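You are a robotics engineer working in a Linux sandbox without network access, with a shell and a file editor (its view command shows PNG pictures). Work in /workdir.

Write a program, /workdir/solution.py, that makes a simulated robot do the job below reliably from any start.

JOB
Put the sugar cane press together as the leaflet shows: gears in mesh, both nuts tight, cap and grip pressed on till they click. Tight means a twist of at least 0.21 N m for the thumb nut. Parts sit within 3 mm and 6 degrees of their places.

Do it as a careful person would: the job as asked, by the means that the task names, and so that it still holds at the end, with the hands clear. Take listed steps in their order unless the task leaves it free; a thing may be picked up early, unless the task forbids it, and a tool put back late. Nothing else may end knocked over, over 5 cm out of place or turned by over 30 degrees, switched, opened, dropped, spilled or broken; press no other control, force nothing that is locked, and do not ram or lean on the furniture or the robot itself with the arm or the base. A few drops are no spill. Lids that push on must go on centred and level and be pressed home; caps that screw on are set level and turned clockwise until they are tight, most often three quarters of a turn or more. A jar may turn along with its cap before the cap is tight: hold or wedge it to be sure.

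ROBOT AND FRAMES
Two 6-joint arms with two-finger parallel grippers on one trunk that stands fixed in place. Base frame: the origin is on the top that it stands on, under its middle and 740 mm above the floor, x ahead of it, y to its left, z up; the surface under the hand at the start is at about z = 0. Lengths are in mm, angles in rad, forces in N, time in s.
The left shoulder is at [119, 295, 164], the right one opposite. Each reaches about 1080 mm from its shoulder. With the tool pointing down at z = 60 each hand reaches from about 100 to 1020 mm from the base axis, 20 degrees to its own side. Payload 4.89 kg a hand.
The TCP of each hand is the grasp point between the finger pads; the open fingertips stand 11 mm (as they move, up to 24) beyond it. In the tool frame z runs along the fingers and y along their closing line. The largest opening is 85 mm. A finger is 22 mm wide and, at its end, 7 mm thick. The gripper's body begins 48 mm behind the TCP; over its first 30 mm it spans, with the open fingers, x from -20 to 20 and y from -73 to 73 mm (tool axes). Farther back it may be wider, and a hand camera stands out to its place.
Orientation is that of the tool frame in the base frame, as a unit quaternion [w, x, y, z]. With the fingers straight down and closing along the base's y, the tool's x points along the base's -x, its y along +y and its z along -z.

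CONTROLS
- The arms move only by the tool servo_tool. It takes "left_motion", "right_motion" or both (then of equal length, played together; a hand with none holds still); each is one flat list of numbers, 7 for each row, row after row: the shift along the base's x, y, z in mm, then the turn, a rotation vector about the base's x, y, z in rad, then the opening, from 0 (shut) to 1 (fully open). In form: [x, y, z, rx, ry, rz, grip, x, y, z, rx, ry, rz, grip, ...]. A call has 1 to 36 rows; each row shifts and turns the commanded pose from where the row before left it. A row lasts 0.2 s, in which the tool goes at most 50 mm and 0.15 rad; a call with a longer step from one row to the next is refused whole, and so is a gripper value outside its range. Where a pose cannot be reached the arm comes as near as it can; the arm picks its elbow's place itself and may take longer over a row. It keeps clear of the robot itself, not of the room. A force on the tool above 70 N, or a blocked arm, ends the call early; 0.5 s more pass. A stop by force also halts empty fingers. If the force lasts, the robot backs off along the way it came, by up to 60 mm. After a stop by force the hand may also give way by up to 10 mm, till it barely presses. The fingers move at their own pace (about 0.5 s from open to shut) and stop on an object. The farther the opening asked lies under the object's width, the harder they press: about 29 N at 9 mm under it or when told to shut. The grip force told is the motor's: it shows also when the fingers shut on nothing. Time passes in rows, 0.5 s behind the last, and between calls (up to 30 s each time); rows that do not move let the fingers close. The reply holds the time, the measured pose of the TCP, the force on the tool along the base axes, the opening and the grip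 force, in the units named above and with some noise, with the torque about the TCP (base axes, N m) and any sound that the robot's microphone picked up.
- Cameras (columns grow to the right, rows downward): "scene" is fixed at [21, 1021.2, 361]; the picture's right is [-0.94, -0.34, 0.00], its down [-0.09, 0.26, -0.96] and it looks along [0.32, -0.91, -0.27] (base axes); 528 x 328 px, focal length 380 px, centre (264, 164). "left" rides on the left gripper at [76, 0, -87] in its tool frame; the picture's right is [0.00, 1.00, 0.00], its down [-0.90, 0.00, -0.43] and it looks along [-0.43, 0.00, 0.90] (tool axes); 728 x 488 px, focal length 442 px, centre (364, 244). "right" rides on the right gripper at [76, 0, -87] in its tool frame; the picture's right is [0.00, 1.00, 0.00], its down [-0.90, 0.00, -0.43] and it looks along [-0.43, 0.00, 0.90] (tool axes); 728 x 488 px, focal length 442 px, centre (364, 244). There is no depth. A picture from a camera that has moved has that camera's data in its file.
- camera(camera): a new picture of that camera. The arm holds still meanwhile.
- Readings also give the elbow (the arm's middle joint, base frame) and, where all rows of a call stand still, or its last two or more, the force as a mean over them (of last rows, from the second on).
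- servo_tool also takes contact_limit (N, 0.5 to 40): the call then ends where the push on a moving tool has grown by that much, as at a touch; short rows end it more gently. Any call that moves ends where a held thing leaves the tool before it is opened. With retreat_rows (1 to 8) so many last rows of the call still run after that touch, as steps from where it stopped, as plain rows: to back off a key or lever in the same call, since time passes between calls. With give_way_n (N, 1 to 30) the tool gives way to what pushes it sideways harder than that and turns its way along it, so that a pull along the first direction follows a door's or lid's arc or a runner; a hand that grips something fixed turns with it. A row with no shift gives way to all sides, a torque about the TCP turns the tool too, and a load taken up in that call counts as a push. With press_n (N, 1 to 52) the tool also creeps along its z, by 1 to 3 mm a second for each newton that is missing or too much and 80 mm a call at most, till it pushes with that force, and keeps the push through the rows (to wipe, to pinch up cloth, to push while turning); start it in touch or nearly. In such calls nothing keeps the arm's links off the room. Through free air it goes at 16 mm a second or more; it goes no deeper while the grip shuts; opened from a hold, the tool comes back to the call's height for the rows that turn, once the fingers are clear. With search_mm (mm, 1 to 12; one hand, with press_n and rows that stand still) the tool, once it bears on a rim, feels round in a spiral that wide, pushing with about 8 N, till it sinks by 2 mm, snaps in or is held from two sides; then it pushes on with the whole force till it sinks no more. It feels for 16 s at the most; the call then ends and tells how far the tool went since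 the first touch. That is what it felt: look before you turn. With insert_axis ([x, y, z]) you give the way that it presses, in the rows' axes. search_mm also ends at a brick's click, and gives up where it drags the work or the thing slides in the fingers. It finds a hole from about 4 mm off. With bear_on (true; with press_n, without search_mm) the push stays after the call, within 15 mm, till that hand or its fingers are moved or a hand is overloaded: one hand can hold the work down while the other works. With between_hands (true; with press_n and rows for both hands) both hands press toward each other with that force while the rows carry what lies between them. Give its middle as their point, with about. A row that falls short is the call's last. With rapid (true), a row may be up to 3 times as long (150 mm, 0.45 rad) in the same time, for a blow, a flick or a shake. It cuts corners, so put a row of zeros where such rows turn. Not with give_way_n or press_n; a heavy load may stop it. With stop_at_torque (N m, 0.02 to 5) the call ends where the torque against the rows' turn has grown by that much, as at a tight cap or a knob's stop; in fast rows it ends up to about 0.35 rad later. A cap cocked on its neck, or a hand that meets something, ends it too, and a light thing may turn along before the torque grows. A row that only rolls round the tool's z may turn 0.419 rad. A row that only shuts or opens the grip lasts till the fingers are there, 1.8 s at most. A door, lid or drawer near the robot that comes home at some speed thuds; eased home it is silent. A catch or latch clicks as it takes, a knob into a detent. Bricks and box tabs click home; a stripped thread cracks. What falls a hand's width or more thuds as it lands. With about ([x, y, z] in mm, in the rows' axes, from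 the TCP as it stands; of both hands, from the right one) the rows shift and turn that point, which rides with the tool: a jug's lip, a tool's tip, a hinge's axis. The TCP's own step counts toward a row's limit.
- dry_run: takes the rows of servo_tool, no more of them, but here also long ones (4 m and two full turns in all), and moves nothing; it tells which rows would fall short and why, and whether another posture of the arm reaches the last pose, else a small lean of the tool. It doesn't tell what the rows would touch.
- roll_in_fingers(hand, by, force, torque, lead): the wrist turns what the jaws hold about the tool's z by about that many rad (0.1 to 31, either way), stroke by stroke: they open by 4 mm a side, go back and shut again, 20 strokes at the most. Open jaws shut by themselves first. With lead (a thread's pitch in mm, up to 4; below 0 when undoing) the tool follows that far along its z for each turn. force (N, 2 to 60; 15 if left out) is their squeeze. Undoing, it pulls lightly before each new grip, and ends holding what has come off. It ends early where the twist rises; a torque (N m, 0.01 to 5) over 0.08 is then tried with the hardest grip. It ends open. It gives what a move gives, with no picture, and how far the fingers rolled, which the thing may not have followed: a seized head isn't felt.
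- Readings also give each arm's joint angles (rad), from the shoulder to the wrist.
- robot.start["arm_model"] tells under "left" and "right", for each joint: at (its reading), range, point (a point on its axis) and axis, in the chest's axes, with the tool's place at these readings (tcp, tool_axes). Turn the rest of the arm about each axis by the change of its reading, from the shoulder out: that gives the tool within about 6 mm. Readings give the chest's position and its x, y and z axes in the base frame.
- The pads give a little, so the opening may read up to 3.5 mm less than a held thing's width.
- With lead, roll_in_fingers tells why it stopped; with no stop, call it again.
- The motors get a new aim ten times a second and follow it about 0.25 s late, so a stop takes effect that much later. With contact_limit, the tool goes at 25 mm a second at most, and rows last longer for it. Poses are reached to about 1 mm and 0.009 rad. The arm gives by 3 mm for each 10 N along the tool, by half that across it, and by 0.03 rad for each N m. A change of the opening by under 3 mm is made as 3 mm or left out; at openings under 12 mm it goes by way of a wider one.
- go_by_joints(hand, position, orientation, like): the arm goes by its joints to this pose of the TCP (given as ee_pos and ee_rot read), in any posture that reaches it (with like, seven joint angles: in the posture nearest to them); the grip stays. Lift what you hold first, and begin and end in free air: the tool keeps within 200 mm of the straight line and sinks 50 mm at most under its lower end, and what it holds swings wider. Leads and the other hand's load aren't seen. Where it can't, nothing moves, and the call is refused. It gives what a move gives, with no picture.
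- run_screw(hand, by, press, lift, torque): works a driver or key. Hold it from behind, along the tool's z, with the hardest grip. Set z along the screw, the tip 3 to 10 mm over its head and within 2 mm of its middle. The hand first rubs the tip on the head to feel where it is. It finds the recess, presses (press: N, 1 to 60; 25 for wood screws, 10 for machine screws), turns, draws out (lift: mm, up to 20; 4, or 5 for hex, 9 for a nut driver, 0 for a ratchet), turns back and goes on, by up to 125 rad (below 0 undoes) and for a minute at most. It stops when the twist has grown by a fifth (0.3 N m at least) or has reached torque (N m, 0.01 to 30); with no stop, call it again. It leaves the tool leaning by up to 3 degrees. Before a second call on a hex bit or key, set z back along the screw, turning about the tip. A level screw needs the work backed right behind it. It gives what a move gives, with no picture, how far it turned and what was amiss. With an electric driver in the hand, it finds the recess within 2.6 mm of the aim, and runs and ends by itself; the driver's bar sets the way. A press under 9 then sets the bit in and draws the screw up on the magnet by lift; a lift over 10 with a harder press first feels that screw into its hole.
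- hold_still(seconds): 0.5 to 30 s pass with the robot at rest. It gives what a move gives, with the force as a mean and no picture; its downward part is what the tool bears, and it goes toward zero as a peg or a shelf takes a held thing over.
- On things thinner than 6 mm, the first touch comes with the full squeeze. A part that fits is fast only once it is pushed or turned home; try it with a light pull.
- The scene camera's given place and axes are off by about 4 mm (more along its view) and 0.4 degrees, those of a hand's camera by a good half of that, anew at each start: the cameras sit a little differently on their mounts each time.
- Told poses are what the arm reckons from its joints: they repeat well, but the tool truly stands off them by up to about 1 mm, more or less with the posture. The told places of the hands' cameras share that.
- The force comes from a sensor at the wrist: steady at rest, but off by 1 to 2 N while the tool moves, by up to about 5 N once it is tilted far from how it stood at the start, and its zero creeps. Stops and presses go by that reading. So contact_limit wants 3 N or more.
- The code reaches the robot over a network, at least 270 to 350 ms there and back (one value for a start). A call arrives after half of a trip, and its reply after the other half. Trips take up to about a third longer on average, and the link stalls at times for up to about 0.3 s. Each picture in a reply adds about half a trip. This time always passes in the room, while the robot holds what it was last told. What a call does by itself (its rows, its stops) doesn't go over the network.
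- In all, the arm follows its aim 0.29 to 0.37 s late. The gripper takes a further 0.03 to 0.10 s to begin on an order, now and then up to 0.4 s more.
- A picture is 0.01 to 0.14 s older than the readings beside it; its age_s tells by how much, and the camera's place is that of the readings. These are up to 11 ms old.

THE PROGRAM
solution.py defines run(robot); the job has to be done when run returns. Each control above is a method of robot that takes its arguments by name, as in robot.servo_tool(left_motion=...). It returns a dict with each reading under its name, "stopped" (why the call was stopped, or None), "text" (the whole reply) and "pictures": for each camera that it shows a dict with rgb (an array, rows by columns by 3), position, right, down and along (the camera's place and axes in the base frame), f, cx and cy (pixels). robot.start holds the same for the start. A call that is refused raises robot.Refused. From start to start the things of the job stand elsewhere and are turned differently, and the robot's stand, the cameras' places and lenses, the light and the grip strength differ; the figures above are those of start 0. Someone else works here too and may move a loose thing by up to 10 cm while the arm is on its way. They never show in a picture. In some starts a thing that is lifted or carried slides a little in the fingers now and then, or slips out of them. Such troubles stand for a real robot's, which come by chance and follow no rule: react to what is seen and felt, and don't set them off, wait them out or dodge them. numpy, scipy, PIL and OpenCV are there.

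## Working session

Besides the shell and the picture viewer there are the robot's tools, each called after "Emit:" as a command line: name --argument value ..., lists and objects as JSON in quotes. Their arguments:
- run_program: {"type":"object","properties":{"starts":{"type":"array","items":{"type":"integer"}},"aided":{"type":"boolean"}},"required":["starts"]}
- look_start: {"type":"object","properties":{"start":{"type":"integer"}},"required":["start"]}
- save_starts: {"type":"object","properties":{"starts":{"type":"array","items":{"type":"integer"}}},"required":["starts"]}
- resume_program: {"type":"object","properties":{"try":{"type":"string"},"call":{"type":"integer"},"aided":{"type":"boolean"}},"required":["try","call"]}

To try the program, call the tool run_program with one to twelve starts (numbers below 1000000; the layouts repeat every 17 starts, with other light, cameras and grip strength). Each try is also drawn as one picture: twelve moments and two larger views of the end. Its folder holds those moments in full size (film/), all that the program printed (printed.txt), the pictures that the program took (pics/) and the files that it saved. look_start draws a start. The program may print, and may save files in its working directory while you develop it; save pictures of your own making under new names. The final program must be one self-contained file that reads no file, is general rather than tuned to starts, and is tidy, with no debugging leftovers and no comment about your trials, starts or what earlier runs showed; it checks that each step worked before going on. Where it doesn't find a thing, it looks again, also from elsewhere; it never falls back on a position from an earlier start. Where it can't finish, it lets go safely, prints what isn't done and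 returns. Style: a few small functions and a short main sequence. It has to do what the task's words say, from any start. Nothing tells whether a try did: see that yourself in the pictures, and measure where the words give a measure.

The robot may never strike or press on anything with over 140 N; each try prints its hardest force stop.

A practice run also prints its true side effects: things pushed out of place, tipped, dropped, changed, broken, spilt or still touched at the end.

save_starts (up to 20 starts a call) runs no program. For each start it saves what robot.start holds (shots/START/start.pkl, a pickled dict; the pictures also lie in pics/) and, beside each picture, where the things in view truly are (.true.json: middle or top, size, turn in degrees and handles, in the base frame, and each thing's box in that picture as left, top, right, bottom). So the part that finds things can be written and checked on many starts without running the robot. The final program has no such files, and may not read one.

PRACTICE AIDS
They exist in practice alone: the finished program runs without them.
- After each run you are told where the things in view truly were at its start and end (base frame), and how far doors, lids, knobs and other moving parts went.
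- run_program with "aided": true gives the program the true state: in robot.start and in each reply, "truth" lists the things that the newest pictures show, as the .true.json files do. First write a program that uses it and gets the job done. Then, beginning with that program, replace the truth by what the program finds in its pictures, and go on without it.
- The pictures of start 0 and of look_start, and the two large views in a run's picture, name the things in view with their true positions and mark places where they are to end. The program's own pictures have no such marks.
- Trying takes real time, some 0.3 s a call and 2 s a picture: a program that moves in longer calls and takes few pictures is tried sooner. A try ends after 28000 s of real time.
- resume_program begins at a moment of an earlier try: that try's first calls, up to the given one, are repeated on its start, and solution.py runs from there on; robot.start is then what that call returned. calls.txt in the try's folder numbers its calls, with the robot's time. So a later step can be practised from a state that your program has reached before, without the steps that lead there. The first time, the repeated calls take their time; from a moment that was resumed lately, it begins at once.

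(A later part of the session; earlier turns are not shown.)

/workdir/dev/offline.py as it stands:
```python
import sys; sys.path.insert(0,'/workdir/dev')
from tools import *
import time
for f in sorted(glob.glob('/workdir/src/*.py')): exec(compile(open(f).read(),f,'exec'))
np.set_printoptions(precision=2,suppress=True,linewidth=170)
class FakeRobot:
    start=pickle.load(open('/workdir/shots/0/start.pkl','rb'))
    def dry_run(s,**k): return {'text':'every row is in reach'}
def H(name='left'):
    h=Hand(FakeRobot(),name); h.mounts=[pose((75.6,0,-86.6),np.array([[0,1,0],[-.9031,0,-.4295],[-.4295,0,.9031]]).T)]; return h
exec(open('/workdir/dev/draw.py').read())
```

```bash
cd /workdir; cat src/f_handling.py
```

```text
# ---------------------------------------------------------------- handling

PAD = 8.0               # from the fingertips back to the point on which a part is held
SLACK, NARROW = 14, 7   # how much wider than a part the fingers open: usually, and where it is crowded
ROUND = np.arange(24) * PI / 12
ACROSS = np.array([0, PI])
LEANS = np.arange(-6, 7) * PI / 18
# Slants at which a part that was upside down is let go, so that it falls toward its right side.
TIPPED = {"pan": (1.25 * Y, -1.25 * Y), "crank": (1.25 * Y, -1.25 * Y), "bushing": (LYING,)}


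@dataclass
class Hold:
    """A way to hold a part: its width there, turns about its z, and points (x, z) of it between the pads.

    The fingertips stay floor above the level on which it rests. They close across its z, unless it is held by its ends.
    """
    width: float
    turns: np.ndarray
    points: list
    floor: float = 2.5
    by_ends: bool = False


HOLDS = {"pan": Hold(58.4, ACROSS, [(-29, 10.5), (29, 10.5)]), "plate": Hold(50, ACROSS, [(0, 10.5)]),
         "roller": Hold(14, ROUND, [(0, 95)], floor=86.5),
         "spacer": Hold(20, ROUND, [(0, 70)]), "bushing": Hold(29, ROUND, [(0, 14)], floor=6),
         "washer": Hold(24, ROUND, [(0, 2)], floor=-6), "nut": Hold(27.6, ROUND, [(0, 11)]),
         "gear": Hold(53.3, ROUND[1::2], [(0, 11)]), "crank": Hold(29, ACROSS, [(14, 10.5)]),
         "cap": Hold(20.6, ROUND, [(0, 11)]), "grip": Hold(25, ROUND, [(0, 43)])}
FLAT_WASHER = Hold(24, ROUND, [(0, 7)], floor=-1)       # off the rack's ridges, the fingertips go right down
CRANK_PIN = Hold(10, ACROSS + PI / 2, [(THROW, 28)])
# Holds that will do to fetch a part that stands, lies or is upside down.
SPARE_HOLDS = {"pan": [Hold(58.4, ACROSS, [(-50, 10.5), (50, 10.5)])], "plate": [Hold(50, ACROSS, [(-30, 10.5), (30, 10.5)])],
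               "crank": [Hold(27, ACROSS, [(45, 10.5), (75, 10.5)]), CRANK_PIN]}
LYING_HOLDS = {"roller": [Hold(45.6, ROUND, [(0, 48), (0, 62), (0, 74), (0, 34)])],
               "spacer": [Hold(20, ROUND, [(0, 44), (0, 64), (0, 24)])],
               "bushing": [Hold(29, ROUND, [(0, 12)])], "crank": [CRANK_PIN],
               "nut": [Hold(27.6, ROUND, [(0, 8.5)]), Hold(14, ACROSS, [(0, 7)], by_ends=True)],
               "cap": [Hold(20.6, ROUND, [(0, 7)]), Hold(16, ACROSS, [(0, 8)], by_ends=True)],
               "grip": [Hold(25, ROUND, [(0, 30), (0, 44)]), Hold(62, ACROSS, [(0, 31)], by_ends=True)]}
UPSIDE_DOWN_HOLDS = {"bushing": [Hold(20.2, ROUND, [(0, 3)], floor=5)], "nut": [Hold(27.6, ROUND, [(0, 7)])],
                     "cap": [Hold(20.6, ROUND, [(0, 5)])], "grip": [Hold(25, ROUND, [(0, 25)])],
                     "crank": [Hold(27, ACROSS, [(5, 5), (95, 5)])], "pan": [Hold(58.4, ACROSS, [(-72, 5), (72, 5)])]}


@dataclass
class Move:
    """A hand, the part that it takes and how, the tool's pose in that part's frame, and where the part is to go."""
    hand: Hand
    part: Thing
    hold: Hold
    opening: float
    grasp: np.ndarray
    goal: np.ndarray


def holds_for(part, spare):
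    if part.kind == "washer" and abs(part.bottom - 17) > 3:
        return [FLAT_WASHER]
    standing = [HOLDS[family(part.kind)]] + SPARE_HOLDS.get(part.kind, []) * spare
    fallen = LYING_HOLDS if part.lying else UPSIDE_DOWN_HOLDS if part.pose[2, 2] < 0 else {}
    return fallen.get(family(part.kind), standing)


def grasps(part, hold, leans):
    """Tool poses that hold a part where it is, leaning about the line on which the fingers close."""
    floor = part.bottom + hold.floor
    for (x, z), turn, lean in itertools.product(hold.points, hold.turns, leans):
        across = part.pose[:3, :3] @ (np.cos(turn) * Z if hold.by_ends else (-np.sin(turn), np.cos(turn), 0))
        if abs(across[2]) < 0.45:
            ahead = part.pose[:3, :2] @ (np.cos(turn), np.sin(turn)) if part.upright else unit(np.cross(across, Z))
            spot = pose(apply(part.pose, (x, 0, z)), np.column_stack([ahead, across, np.cross(ahead, across)]))
            tool = spot @ pose(turn=lean * Y) @ DOWN @ at(z=PAD - tip_reach(hold.width))
            yield at(z=max(0.0, floor - lowest_tip(tool, hold.width))) @ tool


def moves(bench, space, part, hold, goals, leans, slack):
    """All ways in which a hand has room to take a part by this hold to one of the goals, each with its merit."""
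    for tool in grasps(part, hold, leans):
        grasp = inverse(part.pose) @ tool
        taking = space.ease(at(z=3 * (hold is FLAT_WASHER)) @ tool, hold.width + slack)
        if taking == -np.inf:
            continue
        repeats = sum(gap(tool, T) < 25 and np.linalg.norm(turn_between(tool, T)) < 0.4 for T in bench.tried)
        spin = -yaw_of(grasp, 2) if hold.by_ends else PI / 2 - yaw_of(grasp, 1)
        for goal in goals if part.shape.period else goals @ at(yaw=spin):
            placing = space.ease(at(z=10) @ goal @ grasp, hold.width + SLACK)
            if placing > -np.inf:
                merit = min(taking, placing) + 0.3 * (taking + placing) - 1.5 * repeats - gap(part.pose, goal) / 800
                yield merit + space.hand.side * tool[1, 3] / 1000, Move(space.hand, part, hold, hold.width + slack, grasp, goal)


def workable(bench, move):
    """Whether the arm can follow the whole of a move."""
    hand, start, end = move.hand, move.part.pose @ move.grasp, move.goal @ move.grasp
    load, over = Thing(move.part.kind, inverse(move.grasp)), above(bench, move.part.kind, move.goal) @ move.grasp
    space = Space(hand, bench.without(move.part))
    near = clear_of(move.part, start, move.opening)
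    if min(space.room(T, move.opening).min() for T in hand.path(near, start, pace=8)[:-1]) < 1:
        return False
    bench.use(hand)
    if not (hand.reaches(hand.path(hand.tool, near, start)) and hand.reaches(hand.path(hand.tool, over, end))):
        return False
    return any(bench.way_to(hand, near, hand.path(near, start) + way + hand.path(over, end))
               for way in itertools.islice(space.ways(start, over, move.hold.width, load), 3))


def plan(bench, parts, goals_for, leans=(0,), slack=SLACK, spare=False):
    """The best workable move of one of the parts to one of its goals, or None."""
    options = []
    for part, hand in itertools.product(parts, bench.hands):
        space, goals = Space(hand, bench.without(part)), np.reshape(goals_for(hand), (-1, 4, 4))
        options += [option for hold in holds_for(part, spare) for option in moves(bench, space, part, hold, goals, leans, slack)]
    ranked = [move for _, move in sorted(options, key=lambda option: -option[0])]
    return next((move for move in ranked[:4] + ranked[4::1 + len(ranked) // 24] if workable(bench, move)), None)


def clear_of(thing, tool, opening):
    """The tool's pose raised till the fingertips are well above a thing."""
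    return at(z=thing.skin[:, 2].max() + 22 - lowest_tip(tool, opening)) @ tool


def above(bench, kind, goal):
    """A part's goal, raised just clear of what stands there."""
    part, points = Thing(kind, goal), np.vstack([thing.skin for thing in bench.fixed + bench.built])
    under = cKDTree(part.skin[:, :2]).query(points[:, :2], distance_upper_bound=8)[0] < 8
    return at(z=points[under, 2].max(initial=part.bottom) + 14 - part.bottom) @ goal


def make_sure(bench, move):
    """Look at a part from near by, and suit the move to what is seen."""
    part, planned = move.part, move.part.pose
    views = bench.inspect(move.hand, clear_of(part, planned @ move.grasp, move.opening))
    seen, clear = examine(part, views, bench.without(part))
    spin = at(yaw=yaw_of(inverse(planned) @ seen.pose) if "roller" in part.kind and part.upright else 0.0)
    if part.kind == "gear":
        spin = max((at(), at(yaw=PI / 6)), key=lambda T: clearness(Thing("gear", seen.pose @ T), views))
        seen.pose = seen.pose @ spin
    part.pose, move.grasp, move.goal = seen.pose, inverse(spin) @ move.grasp, move.goal @ spin
    if clear < 0.3 or tilt_between(planned, seen.pose) > 0.25:
        raise (Surprise if clear > 0.45 else Mistaken)(f"the {part.kind} does not lie as it seemed to", part.middle)
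    if seen.upright and abs(seen.bottom - Thing(part.kind, planned).bottom) < 2:
        part.pose[2, 3] = (planned[2, 3] + seen.pose[2, 3]) / 2


def pinch(hand, tool, width):
    """Take something thin off a flat top: with the fingertips pressed down beside it, and shut only just enough."""
    hand.open_to(width + NARROW)
    hand.move(at(z=6) @ tool, contact_limit=8)
    hand.settle(at(z=6) @ tool)
    hand.rise(-10, pace=0.8, contact_limit=3)
    hand.open_to(width + 2.6)
    hand.rise(-2)
    hand.open_to(width - 1.1)


def pick(bench, move):
    hand, part = move.hand, move.part
    hand.open_to(move.opening)
    make_sure(bench, move)
    tool = part.pose @ move.grasp
    bench.tried.append(tool)
    bench.glances.clear()
    hand.move(clear_of(part, tool, move.opening))
    if move.hold is FLAT_WASHER:
        pinch(hand, tool, move.hold.width)
    else:
        if not hand.move(tool, contact_limit=8):
            hand.settle(tool)
        if gap(hand.tool, tool) > 4:
            raise Trouble(f"the fingers met something beside the {part.kind}", part.middle)
        hand.open_to(0)
    if not -4.5 < hand.opening - move.hold.width < 2.5:
        hand.open_to(move.opening)
        raise Mistaken(f"the fingers missed the {part.kind}", part.middle)
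    bench.loose.remove(part)
    inside, pinched = inverse(hand.tool) @ part.pose, apply(move.grasp, (0, 0, tip_reach(move.hold.width) - PAD))
    hand.origin, hand.load = part.pose, Thing(part.kind, at(y=-apply(inside, pinched)[1]) @ inside)
    draw_out(bench, hand)


def draw_out(bench, hand):
    """Pull the held part out from under the pan's spout, if it is there."""
    x, y, z = apply(inverse(hand.base), hand.held.skin).T
    under = (abs(x) < 17) & (-66 < y) & (y < -30)
    if len(bench.built) > 1 and under.any() and z.min() < 20:
        shift = pose((-66 - y[under].max()) * hand.base[:3, 1])
        hand.move(at(z=2) @ shift @ hand.tool, contact_limit=8)
        hand.origin = shift @ hand.origin


def check_load(bench, hand):
    """See how the part sits in the fingers now: most likely as it did or a little lower, else anyhow between the pads."""
    view, others = hand.look(), neighbours(hand.held, bench.built)
    kind, expected = hand.load.kind, view.tool @ hand.load.pose
    pads = view.tool @ at(z=tip_reach(hand.opening) - PAD) @ pose(turn=PI / 2 * X)

    def clear(T):
        risen = (apply(T @ inverse(expected), pads[:3, 3]) - pads[:3, 3])[2]
        return clearness(Thing(kind, T), [view], others) - 0.04 * max(risen, 0)

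    def refit(tilt):
        guess = Thing(kind, pads @ at(yaw=tilt) @ inverse(pads) @ sunk)
        guess.pose = sweep(guess, [view], pads, 5, 0.25, others)
        return align(guess, [view], pads, (2, 2, 0, 0, 0, 0.05), others)[0]

    def unless_clearer(likely, rivals):
        return max([likely, *rivals], key=lambda T: clear(T) + 0.1 * (T is likely))

    sunk = max((at(z=-depth) @ expected for depth in np.arange(-2, 10, 0.4)), key=clear)
    seen = unless_clearer(sunk, [refit(0)])
    if clear(sunk) < 0.5:
        seen = unless_clearer(seen, map(refit, (-1, -0.5, 0.5, 1)))
    if clear(seen) > 0.25:
        hand.load = Thing(kind, inverse(view.tool) @ seen)
    if clear(seen) <= 0.25 or tilt_between(seen, expected) > 0.35:
        raise Trouble(f"the {kind} does not sit right in the fingers", hand.origin[:3, 3])


def carry(bench, hand, goal):
    """Bring the held part over its goal, unless it is on its way in there already."""
    if np.hypot(*(hand.held.pose - goal)[:2, 3]) > 3 or tilt_between(hand.held.pose, goal) > 0.1:
        bench.travel(hand, above(bench, hand.load.kind, goal) @ inverse(hand.load.pose))


def let_go(hand):
    part = hand.held
    hand.load = None
    hand.open_to(hand.opening + 2 + SLACK)
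    hand.move(clear_of(part, hand.tool, hand.opening), contact_limit=10)


def set_down(bench, hand, goal):
    if not hand.move(at(z=4) @ goal @ inverse(hand.load.pose), contact_limit=4):
        hand.rise(-20, pace=1.5, contact_limit=4)
    bench.loose.append(Thing(hand.load.kind, goal))
    let_go(hand)


def free_spots(bench, hand, kind, turn):
    """Poses in which a part could rest like this on the emptiest patches of the table near a hand."""
    taken = cKDTree(np.vstack([thing.skin for thing in bench.things])[:, :2])
    grid = np.mgrid[230:580:15, -100:500:15].reshape(2, -1).T * (1, hand.side)
    radius = np.hypot(*(grid - hand.shoulder[:2]).T)
    space = np.minimum(taken.query(grid)[0], 170) * (radius > 320) - abs(radius - 450) / 20
    bands = np.digitize(grid[:, 1] * hand.side, (100, 300))
    spots = [grid[bands == band][space[bands == band].argmax()] for band in range(3)]
    placed = [Thing(kind, at(*spot, 0, yaw) @ resting(kind, turn)) for spot in spots for yaw in ROUND[::2]]
    placed = [thing for thing in placed if taken.query(thing.skin[::3, :2])[0].min() > 20]
    return handiest(Space(hand, bench.things), placed) if turn.any() else [thing.pose for thing in placed]


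def handiest(space, placed):
    """Those of a part's poses from which it can best be taken again to be turned further up."""
    def prospect(thing):
        return sum((1 - thing.pose[:3, 2] @ tool[:3, 2]) ** 4 for hold in holds_for(thing, True)
                   for tool in grasps(thing, hold, LEANS) if space.ease(tool, hold.width + SLACK) > -np.inf)

    prospects = [prospect(thing) for thing in placed]
    return [thing.pose @ at(yaw=spin) for thing, value in zip(placed, prospects) if value >= 0.7 * max(prospects)
            for spin in ((0,) if thing.shape.period else ACROSS)]


def drag(bench, part):
    """Pull a part that leaves the fingers no room out into the open, with the fingertips pressed on top of it."""
    def freedom(pull):
        off_shoulder = min(np.linalg.norm(part.middle + pull - hand.shoulder) for hand in bench.hands)
        return off_shoulder / 10 + sum(min(spaces[0].points.query(skin + share * pull)[0].min(), 30) for share in (0.25, 0.5, 1))

    def presses(pull):
        top = skin[skin[:, 2] > skin[:, 2].max() - 1].mean(0) + 4 * unit(pull)
        for space, yaw, lean in itertools.product(spaces, ROUND, LEANS[1:-1]):
            tool = pose(top, yaw * Z) @ pose(turn=lean * Y) @ DOWN @ at(z=-tip_reach(0))
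            ease = min(space.ease(pose(share * pull + 7 * Z) @ tool, 0) for share in (0, 1))
            if ease > -np.inf:
                yield ease, space.hand, tool

    spaces, skin = [Space(hand, bench.without(part)) for hand in bench.hands], part.skin
    pulls = raised(polar(45, ACROSS + yaw_of(part.pose, 2) if part.lying else ROUND[::2]), 0)
    for pull in sorted(pulls, key=freedom, reverse=True)[:4]:
        for _, hand, tool in sorted(presses(pull), key=lambda press: -press[0])[:40:4]:
            bench.use(hand)
            hand.open_to(0)
            way = bench.way_to(hand, at(z=25) @ tool, [tool, pose(pull) @ tool])
            if way:
                bench.travel(hand, at(z=25) @ tool, way)
                bench.glances.clear()
                hand.rise(-35, pace=2, contact_limit=3)
                hand.rise(-2)
                hand.move(pose(pull) @ hand.tool, pace=4, contact_limit=15)
                hand.rise(30)
                return


def fetch(bench, parts):
    """Bring one of the parts, which lie or are hard to get at, to an open patch, as nearly upright as can be."""
    kind = parts[0].kind
    tipped = TIPPED.get(kind, ()) if parts[0].pose[2, 2] < -0.7 else ()
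    for turn in (STANDING, *tipped, *RESTS[kind][1:]):
        goals = {hand: free_spots(bench, hand, kind, turn) for hand in bench.hands}
        for slack in (SLACK, NARROW):
            move = plan(bench, parts, goals.get, LEANS, slack, spare=True)
            if move:
                pick(bench, move)
                carry(bench, move.hand, move.goal)
                check_load(bench, move.hand)
                set_down(bench, move.hand, move.goal)
                if any(turn is slant for slant in tipped):
                    raise Trouble(f"the {kind} had to be tipped over", move.goal[:3, 3])
                return
    drag(bench, parts[0])
    raise Trouble(f"there was no room to take the {kind}", parts[0].middle)


def empty_hands(bench):
    """What a hand still holds goes back to where it lay."""
    for hand in bench.hands:
        if hand.load:
            carry(bench, hand, hand.origin)
            set_down(bench, hand, hand.origin)
```

```bash
cd /workdir; cat src/g_steps.py src/h_main.py
```

```text
# ---------------------------------------------------------------- the leaflet's steps

TIGHT = 0.3     # N m
PITCH = 2.0
PLAY = 0.13     # of a hexagon shaft in its hole, either way
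# Where a part does not go in, it is tried turned (hexagons only) and shifted along the tool's x and y.
TURNS = (0.3, -0.3)
SHIFTS = ((-1, 0), (1, 0), (0, 1), (0, -1), (0, 0), (-2, 0), (2, 0), (1.3, 1.3), (-1.3, -1.3), (1.3, -1.3), (-1.3, 1.3))
# How far aside the table is looked over anew, for each further try at a step.
RETRIES = (0, 40, -40, 20, -20) * 3


def enter(bench, hand, step, goal):
    """Lower the held part a little way into its fit, trying round about. Returns the turn with which it went in."""
    tries = [(0, 0, 0)] + [(turn, 0, 0) for turn in TURNS if step.fit is key_on] + [(0, *xy) for xy in SHIFTS]
    for turn, x, y in tries:
        if (turn, x, y) == (0, 0, 0) or step.kind == "crank":
            check_load(bench, hand)
        if step.fit in (screw_on, press_on) and tilt_between(hand.load.pose, DOWN) > 0.07:
            raise Trouble(f"the {step.kind} has tilted in the fingers", hand.origin[:3, 3])
        start = goal @ at(z=step.entry - step.z + 2.5, yaw=turn) @ inverse(hand.load.pose) @ at(x, y)
        hand.move(start, contact_limit=6)
        hand.settle(start, [hand.load.pose[:3, 3], hand.load.middle])
        hand.rise(-7.5, pace=0.8, contact_limit=4)
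        if start[2, 3] - hand.tool[2, 3] > 2.5 + step.lead_in:
            return turn
        hand.move(at(z=4) @ start)
    raise Trouble(f"the {step.kind} does not go onto its place", goal[:3, 3])


def above_seat(hand, goal):
    return hand.held.pose[2, 3] - goal[2, 3]


def push_home(hand, step, goal):
    """Lower the held part onto its seat, feeling for the fit where it sticks."""
    for allowance in (3, 5.5, 5.5):
        hand.rise(-3 - above_seat(hand, goal), pace=2.5, contact_limit=7)
        if above_seat(hand, goal) < step.drop + allowance:
            return
        hand.follow([hand.tool], press_n=10, search_mm=3, insert_axis=[0, 0, -1])
    raise Trouble(f"the {step.kind} does not go down to its seat", goal[:3, 3])


def slide_on(bench, hand, step, goal, twist):
    enter(bench, hand, step, goal)
    push_home(hand, step, goal)


def key_on(bench, hand, step, goal, twist):
    """Slide a hexagon hole onto its shaft, and turn both into line before the part goes down."""
    twist += enter(bench, hand, step, goal @ at(yaw=twist))
    hand.rise(step.entry - step.z - 7.5 - above_seat(hand, goal), contact_limit=7)
    height = at(z=above_seat(hand, goal))
    for yaw in (-np.sign(twist) * PLAY, 0) if abs(twist) > 0.04 else ():
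        hand.move(height @ goal @ at(yaw=yaw) @ inverse(hand.load.pose))
    push_home(hand, step, goal)


def screw_on(bench, hand, step, goal, twist):
    """Run a nut down its rod till the twist tells that it is tight."""
    enter(bench, hand, step, goal)
    for _ in range(4):
        hand.reading = hand.robot.roll_in_fingers(hand=hand.name, by=31, torque=TIGHT, lead=PITCH)
        if hand.reading["stopped"]:
            break
    if "rose to the torque" not in (hand.reading["stopped"] or ""):
        let_go(hand)
        raise Trouble("the nut did not run down tight", goal[:3, 3])


def press_on(bench, hand, step, goal, twist):
    """Push a part on, harder each time, till it is heard to snap in."""
    hand.heard = ""
    enter(bench, hand, step, goal)
    hand.rise(-above_seat(hand, goal), pace=2.5, contact_limit=7)
    for force in (15, 25, 35):
        hand.follow([hand.tool] * 8, press_n=force)
        if "snap" in hand.heard or "click" in hand.heard:
            return
    raise Trouble(f"the {step.kind} did not click", goal[:3, 3])


def swing_into_line(hand, grip):
    """Turn the crank by its held grip till it points along the base."""
    aside = apply(inverse(hand.base), grip[:3, 3])[1]
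    hand.move(pose(-aside * hand.base[:3, 1]) @ hand.tool, contact_limit=10)


@dataclass
class Step:
    """Where a part belongs in the base's frame, and how it gets there.

    Its close fit begins at the height entry, and it is in once it has gone lead_in deeper. It may be let go drop above
    its seat. mate is the kind of part onto which it goes, if that has to be looked at first.
    """
    kind: str
    x: float
    z: float
    entry: float
    fit: callable = slide_on
    lead_in: float = 3.0
    drop: float = 0.0
    yaw: float = 0.0
    mate: str = ""

    def goals(self, hand):
        period = 0 if "roller" in self.kind else SHAPES[self.kind].period
        yaws = np.arange(0, 2 * PI - 0.01, period) if period else ROUND
        return [hand.base @ at(self.x, 0, self.z, self.yaw + yaw) for yaw in yaws]


STEPS = [Step("pan", 0, 30, 45),
         Step("side roller", -48, 32, 45), Step("drive roller", 0, 32, 45), Step("side roller", 48, 32, 45),
         *[Step("spacer", x, 30, 144.5) for x in RODS],
         Step("plate", 0, 119, 144.5),
         *[Step("bushing", x, 119, 132, drop=4) for x in AXES],
         *[Step("washer", x, 129, 144.5, drop=6) for x in RODS],
         *[Step("nut", x, 131, 144.5, screw_on, lead_in=-9) for x in RODS],
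         *[Step("gear", x, 133, 148, key_on, yaw=PI / 12, mate="side roller") for x in (-48, 48)],
         Step("gear", 0, 133, 157, key_on, mate="drive roller"),
         Step("crank", 0, 148, 157, key_on, mate="drive roller"),
         Step("cap", 0, 158, 166, press_on, lead_in=-9, mate="drive roller"),
         Step("grip", THROW, 158, 187.5, press_on, mate="crank")]


def choose(bench, step):
    """Decide which hand takes which of the step's parts and how, first fetching one out if none can be used as it lies."""
    for _ in range(4):
        parts = [thing for thing in bench.loose if thing.kind == step.kind]
        if not parts:
            raise Trouble(f"no {step.kind} was found")
        parts = [part for part in parts if in_the_way(bench, part)] or parts
        for leans in [(0,), LEANS[3:-3]][:1 + (step.fit in (slide_on, key_on))]:
            move = plan(bench, [part for part in parts if part.upright], step.goals, leans)
            if move:
                return move
        fetch(bench, parts)
    raise Trouble(f"the {step.kind} is hard to get at", parts[0].middle)


def in_the_way(bench, part):
    """Whether a loose part lies on the press."""
    return (abs(apply(inverse(bench.built[0].pose), part.middle)[:2]) < (140, 36)).all()


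def see_mate(bench, step, move):
    """The pose of the shaft or pin onto which the part goes."""
    mate = min((thing for thing in bench.built if thing.kind == step.mate), key=lambda thing: gap(thing.pose, move.goal))
    move.hand.open_to(move.opening)
    views = bench.inspect(move.hand, clear_of(mate, move.goal @ move.grasp, move.opening))
    others = bench.without(mate)
    seen, clear = locate(mate, views, others, shift=2.5, turn=0.1 if step.kind == "grip" else PI / 6, rise=1)
    if clear < 0.25:
        raise Trouble(f"the {step.mate} was not seen clearly", mate.middle)
    mate.pose = seen.pose
    return seen.pose @ at(THROW * (step.kind == "grip"))


def gear_goal(bench, step, move):
    """The roomiest goal near the planned one that suits the way the held gear's hexagon is turned."""
    space = Space(move.hand, bench.things)
    goals = [goal for goal in step.goals(move.hand) if abs(wrap(yaw_of(goal) - yaw_of(move.goal))) < 0.6]
    return max(goals, key=lambda goal: space.ease(at(z=10) @ goal @ move.grasp, move.opening))


def seated(part, goal):
    """Whether a part is seen where it belongs."""
    turned = wrap(yaw_of(part.pose) - yaw_of(goal), part.shape.period) if part.shape.period > 2 else 0.0
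    return (abs(part.pose - goal)[:3, 3] < (2.5, 2.5, 4)).all() and tilt_between(part.pose, goal) < 0.07 and abs(turned) < 0.09


def install(bench, step):
    move = choose(bench, step)
    hand = move.hand
    mate = see_mate(bench, step, move) if step.mate else move.goal
    pick(bench, move)
    goal = gear_goal(bench, step, move) if step.kind == "gear" else move.goal
    goal[:2, 3] = mate[:2, 3]
    twist = wrap(yaw_of(mate) - yaw_of(goal), PI / 3) if step.fit is key_on else 0.0
    carry(bench, hand, goal @ at(yaw=twist))
    step.fit(bench, hand, step, goal, twist)
    if step.kind == "grip":
        swing_into_line(hand, goal)
    let_go(hand)
    part = Thing(step.kind, goal)
    bench.loose.append(part)
    if step.fit is not press_on:
        seen, clear = locate(part, bench.inspect(hand, hand.tool), bench.things, shift=2, turn=0.04, rise=2)
        if clear < 0.3 or not seated(seen, goal):
            raise Trouble(f"the {step.kind} does not sit in its place", part.middle)
    return part


def recover(bench, step, trouble, shift):
    """See where everything is after some trouble. Returns the step's part if it sits in its place after all."""
    if isinstance(trouble, Surprise):
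        return None
    empty_hands(bench)
    if isinstance(trouble, Mistaken):
        bench.doubts.append(trouble.place)
    if trouble.place is not None:
        bench.look_about(trouble.place)
    goal = step.goals(bench.hands[0])[0]
    hints = [Thing(step.kind, at(z=z) @ goal) for z in (0, step.entry - step.z)]
    bench.take_stock(bench.survey(shift) + list(bench.glances), family(step.kind), hints)
    if step.fit in (slide_on, key_on):
        return next((part for part in bench.loose if part.kind == step.kind and seated(part, goal)), None)


def do(bench, step):
    """Carry out a step, as often as it takes."""
    bench.tried, bench.doubts, trouble = [], [], None
    for shift in (None, *RETRIES):
        try:
            part = trouble and recover(bench, step, trouble, shift) or install(bench, step)
        except Trouble as error:
            trouble = error
            print(f"Trying again: {trouble}.")
        else:
            bench.loose.remove(part)
            return bench.built.append(part)
    raise trouble


# ---------------------------------------------------------------- the job

def get_ready(bench):
    for shift in RETRIES[:3]:
        try:
            return bench.get_bearings(shift)
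        except Trouble as trouble:
            print(f"Looking again: {trouble}.")
    raise Trouble("the press could not be made out on the table")


def stand_back(bench):
    """Put down whatever is held and take both hands clear."""
    for action in (empty_hands, *[lambda bench, hand=hand: bench.park(hand) for hand in bench.hands]):
        try:
            action(bench)
        except Trouble as trouble:
            print(f"While standing back: {trouble}.")


def run(robot):
    bench = Bench(robot)
    try:
        get_ready(bench)
        for step in STEPS:
            do(bench, step)
        print("The press is put together.")
    except (Trouble, robot.Refused) as trouble:
        missing = ", ".join(step.kind for step in STEPS[max(len(bench.built) - 1, 0):])
        print(f"Not done ({trouble}). Still to be put in: {missing}.")
    stand_back(bench)
```

```bash
cd /workdir; cat dev/main5.py; cat dev/main1.py; cat dev/main4.py; cat dev/build.py; cat dev/sum.sh; ls runs | tail -30
```

```text
"""dev only: pinch a washer from the bare table"""
import random
TESTS=[(off,to,lean) for off in (0.5,) for to in (23.3,22.6,21) for lean in (.17,.35,-.35,.55)]*5
random.Random(2).shuffle(TESTS)
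def run(robot):
    global ROBOT, VERBOSE
    start_log(); ROBOT=robot=Spy(robot); robot.keep=False
    robot.start.setdefault('arm_model',ARM_MODEL)
    bench=Bench(robot); load_state(bench,pickle.loads(base64.b64decode(STATE))); hand=bench.hands[0]; hand.grip=38/85
    def st(): return f"z{hand.tool[2,3]:.1f} F{hand.read('ft_force')[2]:.1f} o{hand.opening} g{hand.read('grip_force')} {'LEFT' if 'left the tool' in hand.reading['text'] else ''}{'STOP' if 'passed' in hand.reading['text'] else ''}|"
    def tw(): return [(u['centre'],u.get('tilt')) for u in robot.truth if u['name']=='washer' and abs(u['centre'][1]-part.middle[1])<40]
    try:
        part=min((t for t in bench.loose if t.kind=='washer'),key=lambda t:abs(t.middle[1]-490)); part.pose=at(483,305,0)
        for k,(off,to,lean) in enumerate(TESTS):
            how='step3'
            out=[]
            tool=hand.tool_at((*hand.posture(pose(part.middle)@DOWN)[:2],24,0,0,.1*(k%8)-.4))
            hand.move(at(z=22)@tool); v=hand.look()
            tr=[u for u in robot.truth if u['name']=='washer' and u['centre'][2]<5]
            if tr: part.pose=at(*tr[0]['centre'][:2],0)
            seen,clear=locate(part,[v],[],shift=3); part.pose=seen.pose
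            tool[:2,3]=seen.middle[:2]
            if lean:
                tool=tool@at(z=24)@pose(turn=lean*Y)@at(z=-24)
                tip=min(apply(tool,[(x,0,24) for x in(off-11,11-off)]),key=lambda p:p[2]); tool[:3,3]+=seen.middle-tip-Z
            hand.grip=31/85
            hand.move(at(z=5)@tool); hand.move(at(z=4)@tool)
            hand.rise(-9,pace=.8,contact_limit=3)
            if how=='quick':
                hand.open_to(26.5); hand.rise(-1); hand.grip=to/85; T=hand.tool
                hand.follow([T,T,at(z=3)@T,at(z=8)@T]); out.append('up '+st())
            elif how=='roll':
                hand.rise(-1); hand.reading=robot.roll_in_fingers(hand='left',by=-0.6,force=to,lead=-0.5); out.append('roll '+st()+str(hand.reading['stopped']))
                hand.grip=(hand.opening-.3)/85
                hand.rise(4,pace=1); out.append('up '+st())
            else:
                if how!='wide': hand.open_to(max(to+3.1,26))
                hand.rise(0.8 if how=='hover' else -2); out.append(st()); hand.open_to(to); out.append('shut '+st())
                if 0: v=hand.look(); shot([v],[part],[],f'{k} {how}'); out.append(str(tw()))
                hand.rise(5,pace=1); out.append('up '+st())
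            hand.rise(22,pace=8); out.append(st()); ok=hand.read('grip_force')>.5
            print('TRY',how,to,lean,'OK' if ok else 'no',k,*out)
            ok and (hand.rise(100),hand.rise(-100),print('   after carry',st()),hand.rise(-28,pace=3,contact_limit=4))
            hand.open_to(34)
    except Exception: traceback.print_exc(file=sys.stdout)
    flush_shots()
def run(robot):
    global ROBOT
    start_log(); ROBOT=robot=Spy(robot); robot.keep=True
    if STATE: robot.start.setdefault('arm_model',ARM_MODEL)
    bench=Bench(robot); first=0
    try:
        if STATE:
            st=pickle.loads(base64.b64decode(STATE)); load_state(bench,st); first=st['k']
        else:
            get_ready(bench)
        for k,step in list(enumerate(STEPS))[first:LAST]:
            save_state(bench,k); print('STEP',k,step.kind,step.x)
            do(bench,step)
        save_state(bench,min(LAST,20)); print('ALL DONE')
    except Exception: traceback.print_exc(file=sys.stdout)
    try: stand_back(bench)
    except Exception: traceback.print_exc(file=sys.stdout)
    flush_shots(); pickle.dump(robot.pics,open('pics.pkl','wb'))
def run_job(robot):
    global ROBOT
    start_log(); ROBOT=robot=Spy(robot); robot.keep=True
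    if STATE: robot.start.setdefault('arm_model',ARM_MODEL)
    bench=Bench(robot); first=0
    try:
        if STATE:
            st=pickle.loads(base64.b64decode(STATE)); load_state(bench,st); first=st['k']
        else:
            get_ready(bench)
        for k,step in list(enumerate(STEPS))[first:LAST]:
            save_state(bench,k); print('STEP',k,step.kind,step.x)
            do(bench,step)
        save_state(bench,min(LAST,20)); print('ALL DONE')
    except Exception: traceback.print_exc(file=sys.stdout)
    try: stand_back(bench)
    except Exception: traceback.print_exc(file=sys.stdout)
    flush_shots(); pickle.dump(robot.pics,open('pics.pkl','wb'))

"""dev only: put parts into awkward poses on purpose and practise righting them"""
SCEN={526.6:[('grip',[]),('nut',[LYING,UPSIDE_DOWN]),('washer',[STANDING]),('gear','drag')],
      512.1:[('cap',[LYING,UPSIDE_DOWN]),('crank',[2.0*Y]),('nut','drag'),('washer',[STANDING])],
      499.6:[('pan',[1.9*Y]),('nut',[LYING,UPSIDE_DOWN]),('crank',[PI/2*X]),('grip','drag')],
      471.2:[('spacer',[LYING]),('cap',[LYING,UPSIDE_DOWN]),('bushing','drag'),('washer','drag')]}

def set_up(bench,kind,turns):
    parts=[t for t in bench.loose if t.kind==kind]
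    if turns=='drag':
        part=max(parts,key=lambda t:t.middle[0]); print('  DRAG',describe(part)); drag(bench,part); return part.middle
    for turn in turns:
        goals={h:free_spots(bench,h,kind,turn) for h in bench.hands}
        move=plan(bench,parts,goals.get,LEANS,SLACK,spare=True)
        if not move: print('  RESULT no set-up',kind); return
        pick(bench,move); carry(bench,move.hand,move.goal); check_load(bench,move.hand); set_down(bench,move.hand,move.goal); parts=bench.loose[-1:]
    return parts[0].middle
def run(robot):
    global ROBOT
    todo=SCEN.get(round(robot.start['left_ee_pos'][0],1))
    if not todo: return run_job(robot)
    start_log(); ROBOT=robot=Spy(robot); robot.keep=True
    bench=Bench(robot)
    try:
        get_ready(bench); save_state(bench,0)
        for k,(kind,turns) in enumerate(todo):
            step=[s for s in STEPS if s.kind==kind][0]; print('STEP',k,kind); bench.tried,bench.doubts=[],[]
            before=[t.middle for t in bench.loose if t.kind==kind]
            try: trouble=Trouble('set up',set_up(bench,kind,turns)) if len(turns) else None
            except Trouble as e: trouble=e; print('Trying again: (set-up)',e)
            others=[t.middle for t in bench.loose if t.kind==kind and any(np.linalg.norm(t.middle-o)<1 for o in before) and (trouble and trouble.place is not None and np.linalg.norm(t.middle-trouble.place)>1)]
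            print('  SET UP DONE')
            for shift in RETRIES[:5]:
                try:
                    if trouble: recover(bench,step,trouble,shift)
                    hidden=[t for t in bench.loose if t.kind==kind and any(np.linalg.norm(t.middle-o)<5 for o in others)]
                    for t in hidden: bench.loose.remove(t); bench.fixed.insert(3,t)
                    try:
                        move=choose(bench,step); pick(bench,move)
                    finally:
                        for t in hidden: bench.fixed.remove(t); bench.loose.append(t)
                    move.hand.rise(40,pace=30); check_load(bench,move.hand); print('  RESULT ok',kind,true_of(move.hand.held),describe(move.hand.held)); empty_hands(bench); break
                except Trouble as e:
                    trouble=e; print('Trying again:',e)
            else: print('  RESULT FAILED',kind)
            save_state(bench,k+1)
    except Exception: traceback.print_exc(file=sys.stdout)
    try: stand_back(bench)
    except Exception: traceback.print_exc(file=sys.stdout)
    flush_shots(); pickle.dump(robot.pics,open('pics.pkl','wb'))
"""python3 dev/build.py [dev main file [last step [state file]]] -> solution.py"""
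import sys,glob,base64,pickle
src=''.join(open(f).read() for f in sorted(glob.glob('/workdir/src/*.py')))
if len(sys.argv)>1:
    src+='\n\n'+open('/workdir/dev/draw.py').read()+'\n'+open('/workdir/dev/spy.py').read()
    src+='\n'+open(f'/workdir/dev/{sys.argv[1]}').read()
    src+=f'\nLAST={sys.argv[2] if len(sys.argv)>2 else 99}\nSTATE=None\n'
    if len(sys.argv)>3:
        b=open(sys.argv[3],'rb').read(); src+=f'STATE={base64.b64encode(b)!r}\nARM_MODEL={pickle.load(open("/workdir/shots/0/start.pkl","rb"))["arm_model"]!r}\n'; print('resume at call',pickle.loads(b)['n'])
open('/workdir/solution.py','w').write(src); compile(src,'solution.py','exec'); print(len(src.splitlines()),'lines')
#!/bin/bash
for d in /workdir/runs/$1_start*; do echo "== ${d##*/}"; awk '/^STEP/{s=$2" "$3} /Trying again|Looking again|Traceback|Error|ALL DONE|standing back|RESULT/{print "  "s": "substr($0,1,130)}' $d/log.txt | uniq -c | sed 's/^ *1 //'; done
022_start10
023_start6
024_start10
024_start11
024_start12
024_start13
024_start14
024_start15
024_start8
024_start9
026_start10
026_start12
026_start15
026_start16
026_start17
026_start20
026_start21
026_start8
027_start11
027_start14
027_start18
027_start19
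027_start22
027_start23
027_start8
027_start9
028_start8
029_start8
030_start8
031_start8
```

```bash
cd /workdir; cat dev/smoke.py; cat dev/h1.py
```

```text
"""kinematic stand-in for the robot: catches Python errors in the rarely used paths"""
__name__='x'; exec(open('/workdir/dev/h1.py').read())
RGB=np.array(Image.open(sorted(glob.glob('/workdir/runs/024_start12/pics/*left.png'))[5]).convert('RGB'))
class Kin:
    start=FakeRobot.start; Refused=RuntimeError; width=20
    def __init__(s): s.r=dict(s.start); s.r['stopped']=None; s.r['text']=''
    def dry_run(s,**k): return {'text':'every row is in reach'}
    def T(s,h): return pose(s.r[h+'_ee_pos'],Rotation.from_quat(np.roll(s.r[h+'_ee_rot'],-1)).as_matrix())
    def servo_tool(s,**k):
        h='left' if 'left_motion' in k else 'right'; T=s.T(h); s.r=dict(s.r)
        for row in np.reshape(k[h+'_motion'],(-1,7)):
            assert np.linalg.norm(row[:3])<=50 and np.linalg.norm(row[3:6])<=.15
            T=pose(T[:3,3]+row[:3],Rotation.from_rotvec(row[3:6]).as_matrix()@T[:3,:3])
        s.r[h+'_ee_pos']=T[:3,3]; s.r[h+'_ee_rot']=np.roll(Rotation.from_matrix(T[:3,:3]).as_quat(),1); s.r[h+'_opening']=max(row[6]*85,s.width); s.r[h+'_grip_force']=20
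        return s.r
    def camera(s,camera):
        C=s.T(camera)@H().mount
        return {'pictures':{camera:dict(rgb=RGB,f=442,cx=364,cy=244,position=C[:3,3],right=C[:3,0],down=C[:3,1],along=C[:3,2])}}
def fresh(state='state9'):
    b,st=bench_at('024_start9',state); del b.use; k=Kin()
    for h in b.hands: h.robot=k; k.r[h.name+'_ee_pos']=[500,430*h.side,410]
    for h in b.hands: h.reading=k.r
    return b,k
def attempt(name,f):
    t=time.time()
    try: f(); print(name,'ok',f'{time.time()-t:.0f}s')
    except Trouble as e: print(name,'trouble:',e,f'{time.time()-t:.0f}s')
_examine=examine
examine=lambda part,views,others:(Thing(part.kind,part.pose.copy()),.8)

_cl=check_load; check_load=lambda *a:None
_f=fetch
def fetch(b,parts):
    try: _f(b,parts)
    finally: print('    fetch ->',b.loose[-1].kind,b.loose[-1].middle.round(),'tilt',np.degrees(tilt_between(b.loose[-1].pose,np.eye(4))).round())
if len(sys.argv)<2:
  b,k=fresh(); w=[t for t in b.loose if t.kind=='washer'][0]; w.pose=free_spots(b,b.hands[0],'washer',STANDING)[0]; k.width=24; b.loose=[t for t in b.loose if t is w or t.kind!='washer']
  attempt('flat washer',lambda:pick(b,choose(b,STEPS[10])))
  for kind in('pan','crank','nut','cap','bushing','grip'):
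    for turn in RESTS[kind][1:]:
        b,k=fresh('state0' if kind=='pan' else 'state9'); w=[t for t in b.loose if t.kind==kind][0]; b.loose=[t for t in b.loose if t is w or t.kind!=kind]; w.pose=at(*w.middle[:2],0,yaw_of(w.pose))@resting(kind,turn)
        _p=pick
        def pick(b,m): k.width=m.hold.width; _p(b,m); 
        attempt(f'{kind} {turn}',lambda:choose(b,[s for s in STEPS if s.kind==kind][0])); pick=_p
exec(open('/workdir/dev/offline.py').read())
def views_of(run,state):
    P=pickle.load(open(f'/workdir/runs/{run}/pics.pkl','rb')); st=pickle.load(open(f'/workdir/runs/{run}/{state}.pkl','rb'))
    hs={n:Hand(FakeRobot(),n) for n in('left','right')}
    for h,(c,m,b,g) in zip(hs.values(),st['hands']): h.correction,h.mounts,h.base=c,[m],b
    files=sorted((f for f in glob.glob(f'/workdir/runs/{run}/pics/*.png') if '/000_' not in f),key=lambda f:int(f.split('/')[-1].split('_')[0]))[-len(P):]
    class Lazy:
        ns=[p.get('n') for p in P]
        def __len__(s): return len(P)
        def call(s,n): return s[s.ns.index(n)]
        def upto(s,n,k=2): i=max(j for j,m in enumerate(s.ns) if m<=n); return s[i-k+1:i+1]
        def __getitem__(s,i):
            if isinstance(i,slice): return [s[j] for j in range(len(P))[i]]
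            p=P[i]; h=hs[p['hand']]; h.reading=p['reading']; pic=dict(p['pic'])
            if 'rgb' not in pic: pic['rgb']=np.array(Image.open(files[i]).convert('RGB'))
            v=View(pic,h); v.truth=p['truth']; v.n=p.get('n'); return v
    return hs,Lazy(),st
if __name__=='__main__':
    hs,V,st=views_of('015_start1','state12'); ims=[]
    for i,v in enumerate(V):
        for x in AXES:
            top=apply(v.hand.base,(x,0,150 if x else 158)); d=np.linalg.norm(v.camera[:3,3]-top); uv=v.project(top)
            if d<175 and v.shows(uv,40) and v.open_ground[v.cells(uv)]:
                u=uv.astype(int); im=cv2.resize(np.uint8(v.image[u[1]-40:u[1]+40,u[0]-40:u[0]+40]),None,fx=3.75,fy=3.75,interpolation=cv2.INTER_CUBIC); cv2.putText(im,f'{i} {x} d{d:.0f}',(3,12),0,.45,(255,255,0)); ims.append(im)
    ims+= [ims[0]*0]*(-len(ims)%6)
    Image.fromarray(np.vstack([np.hstack(ims[i:i+6]) for i in range(0,len(ims),6)])).save('/workdir/pics/m.png')
def bench_at(run,state):
    st=pickle.load(open(f'/workdir/runs/{run}/{state}.pkl','rb')); b=Bench(FakeRobot())
    for g in('fixed','built','loose'): setattr(b,g,[Thing(*t) for t in st[g]])
    for h,(c,m,bs,g) in zip(b.hands,st['hands']):
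        h.correction,h.mounts,h.base=c,[m],bs
        h.reading=dict(h.reading); h.reading[h.name+'_ee_pos']=[500,430*h.side,410]
    b.use=lambda h:None
    return b,st
```

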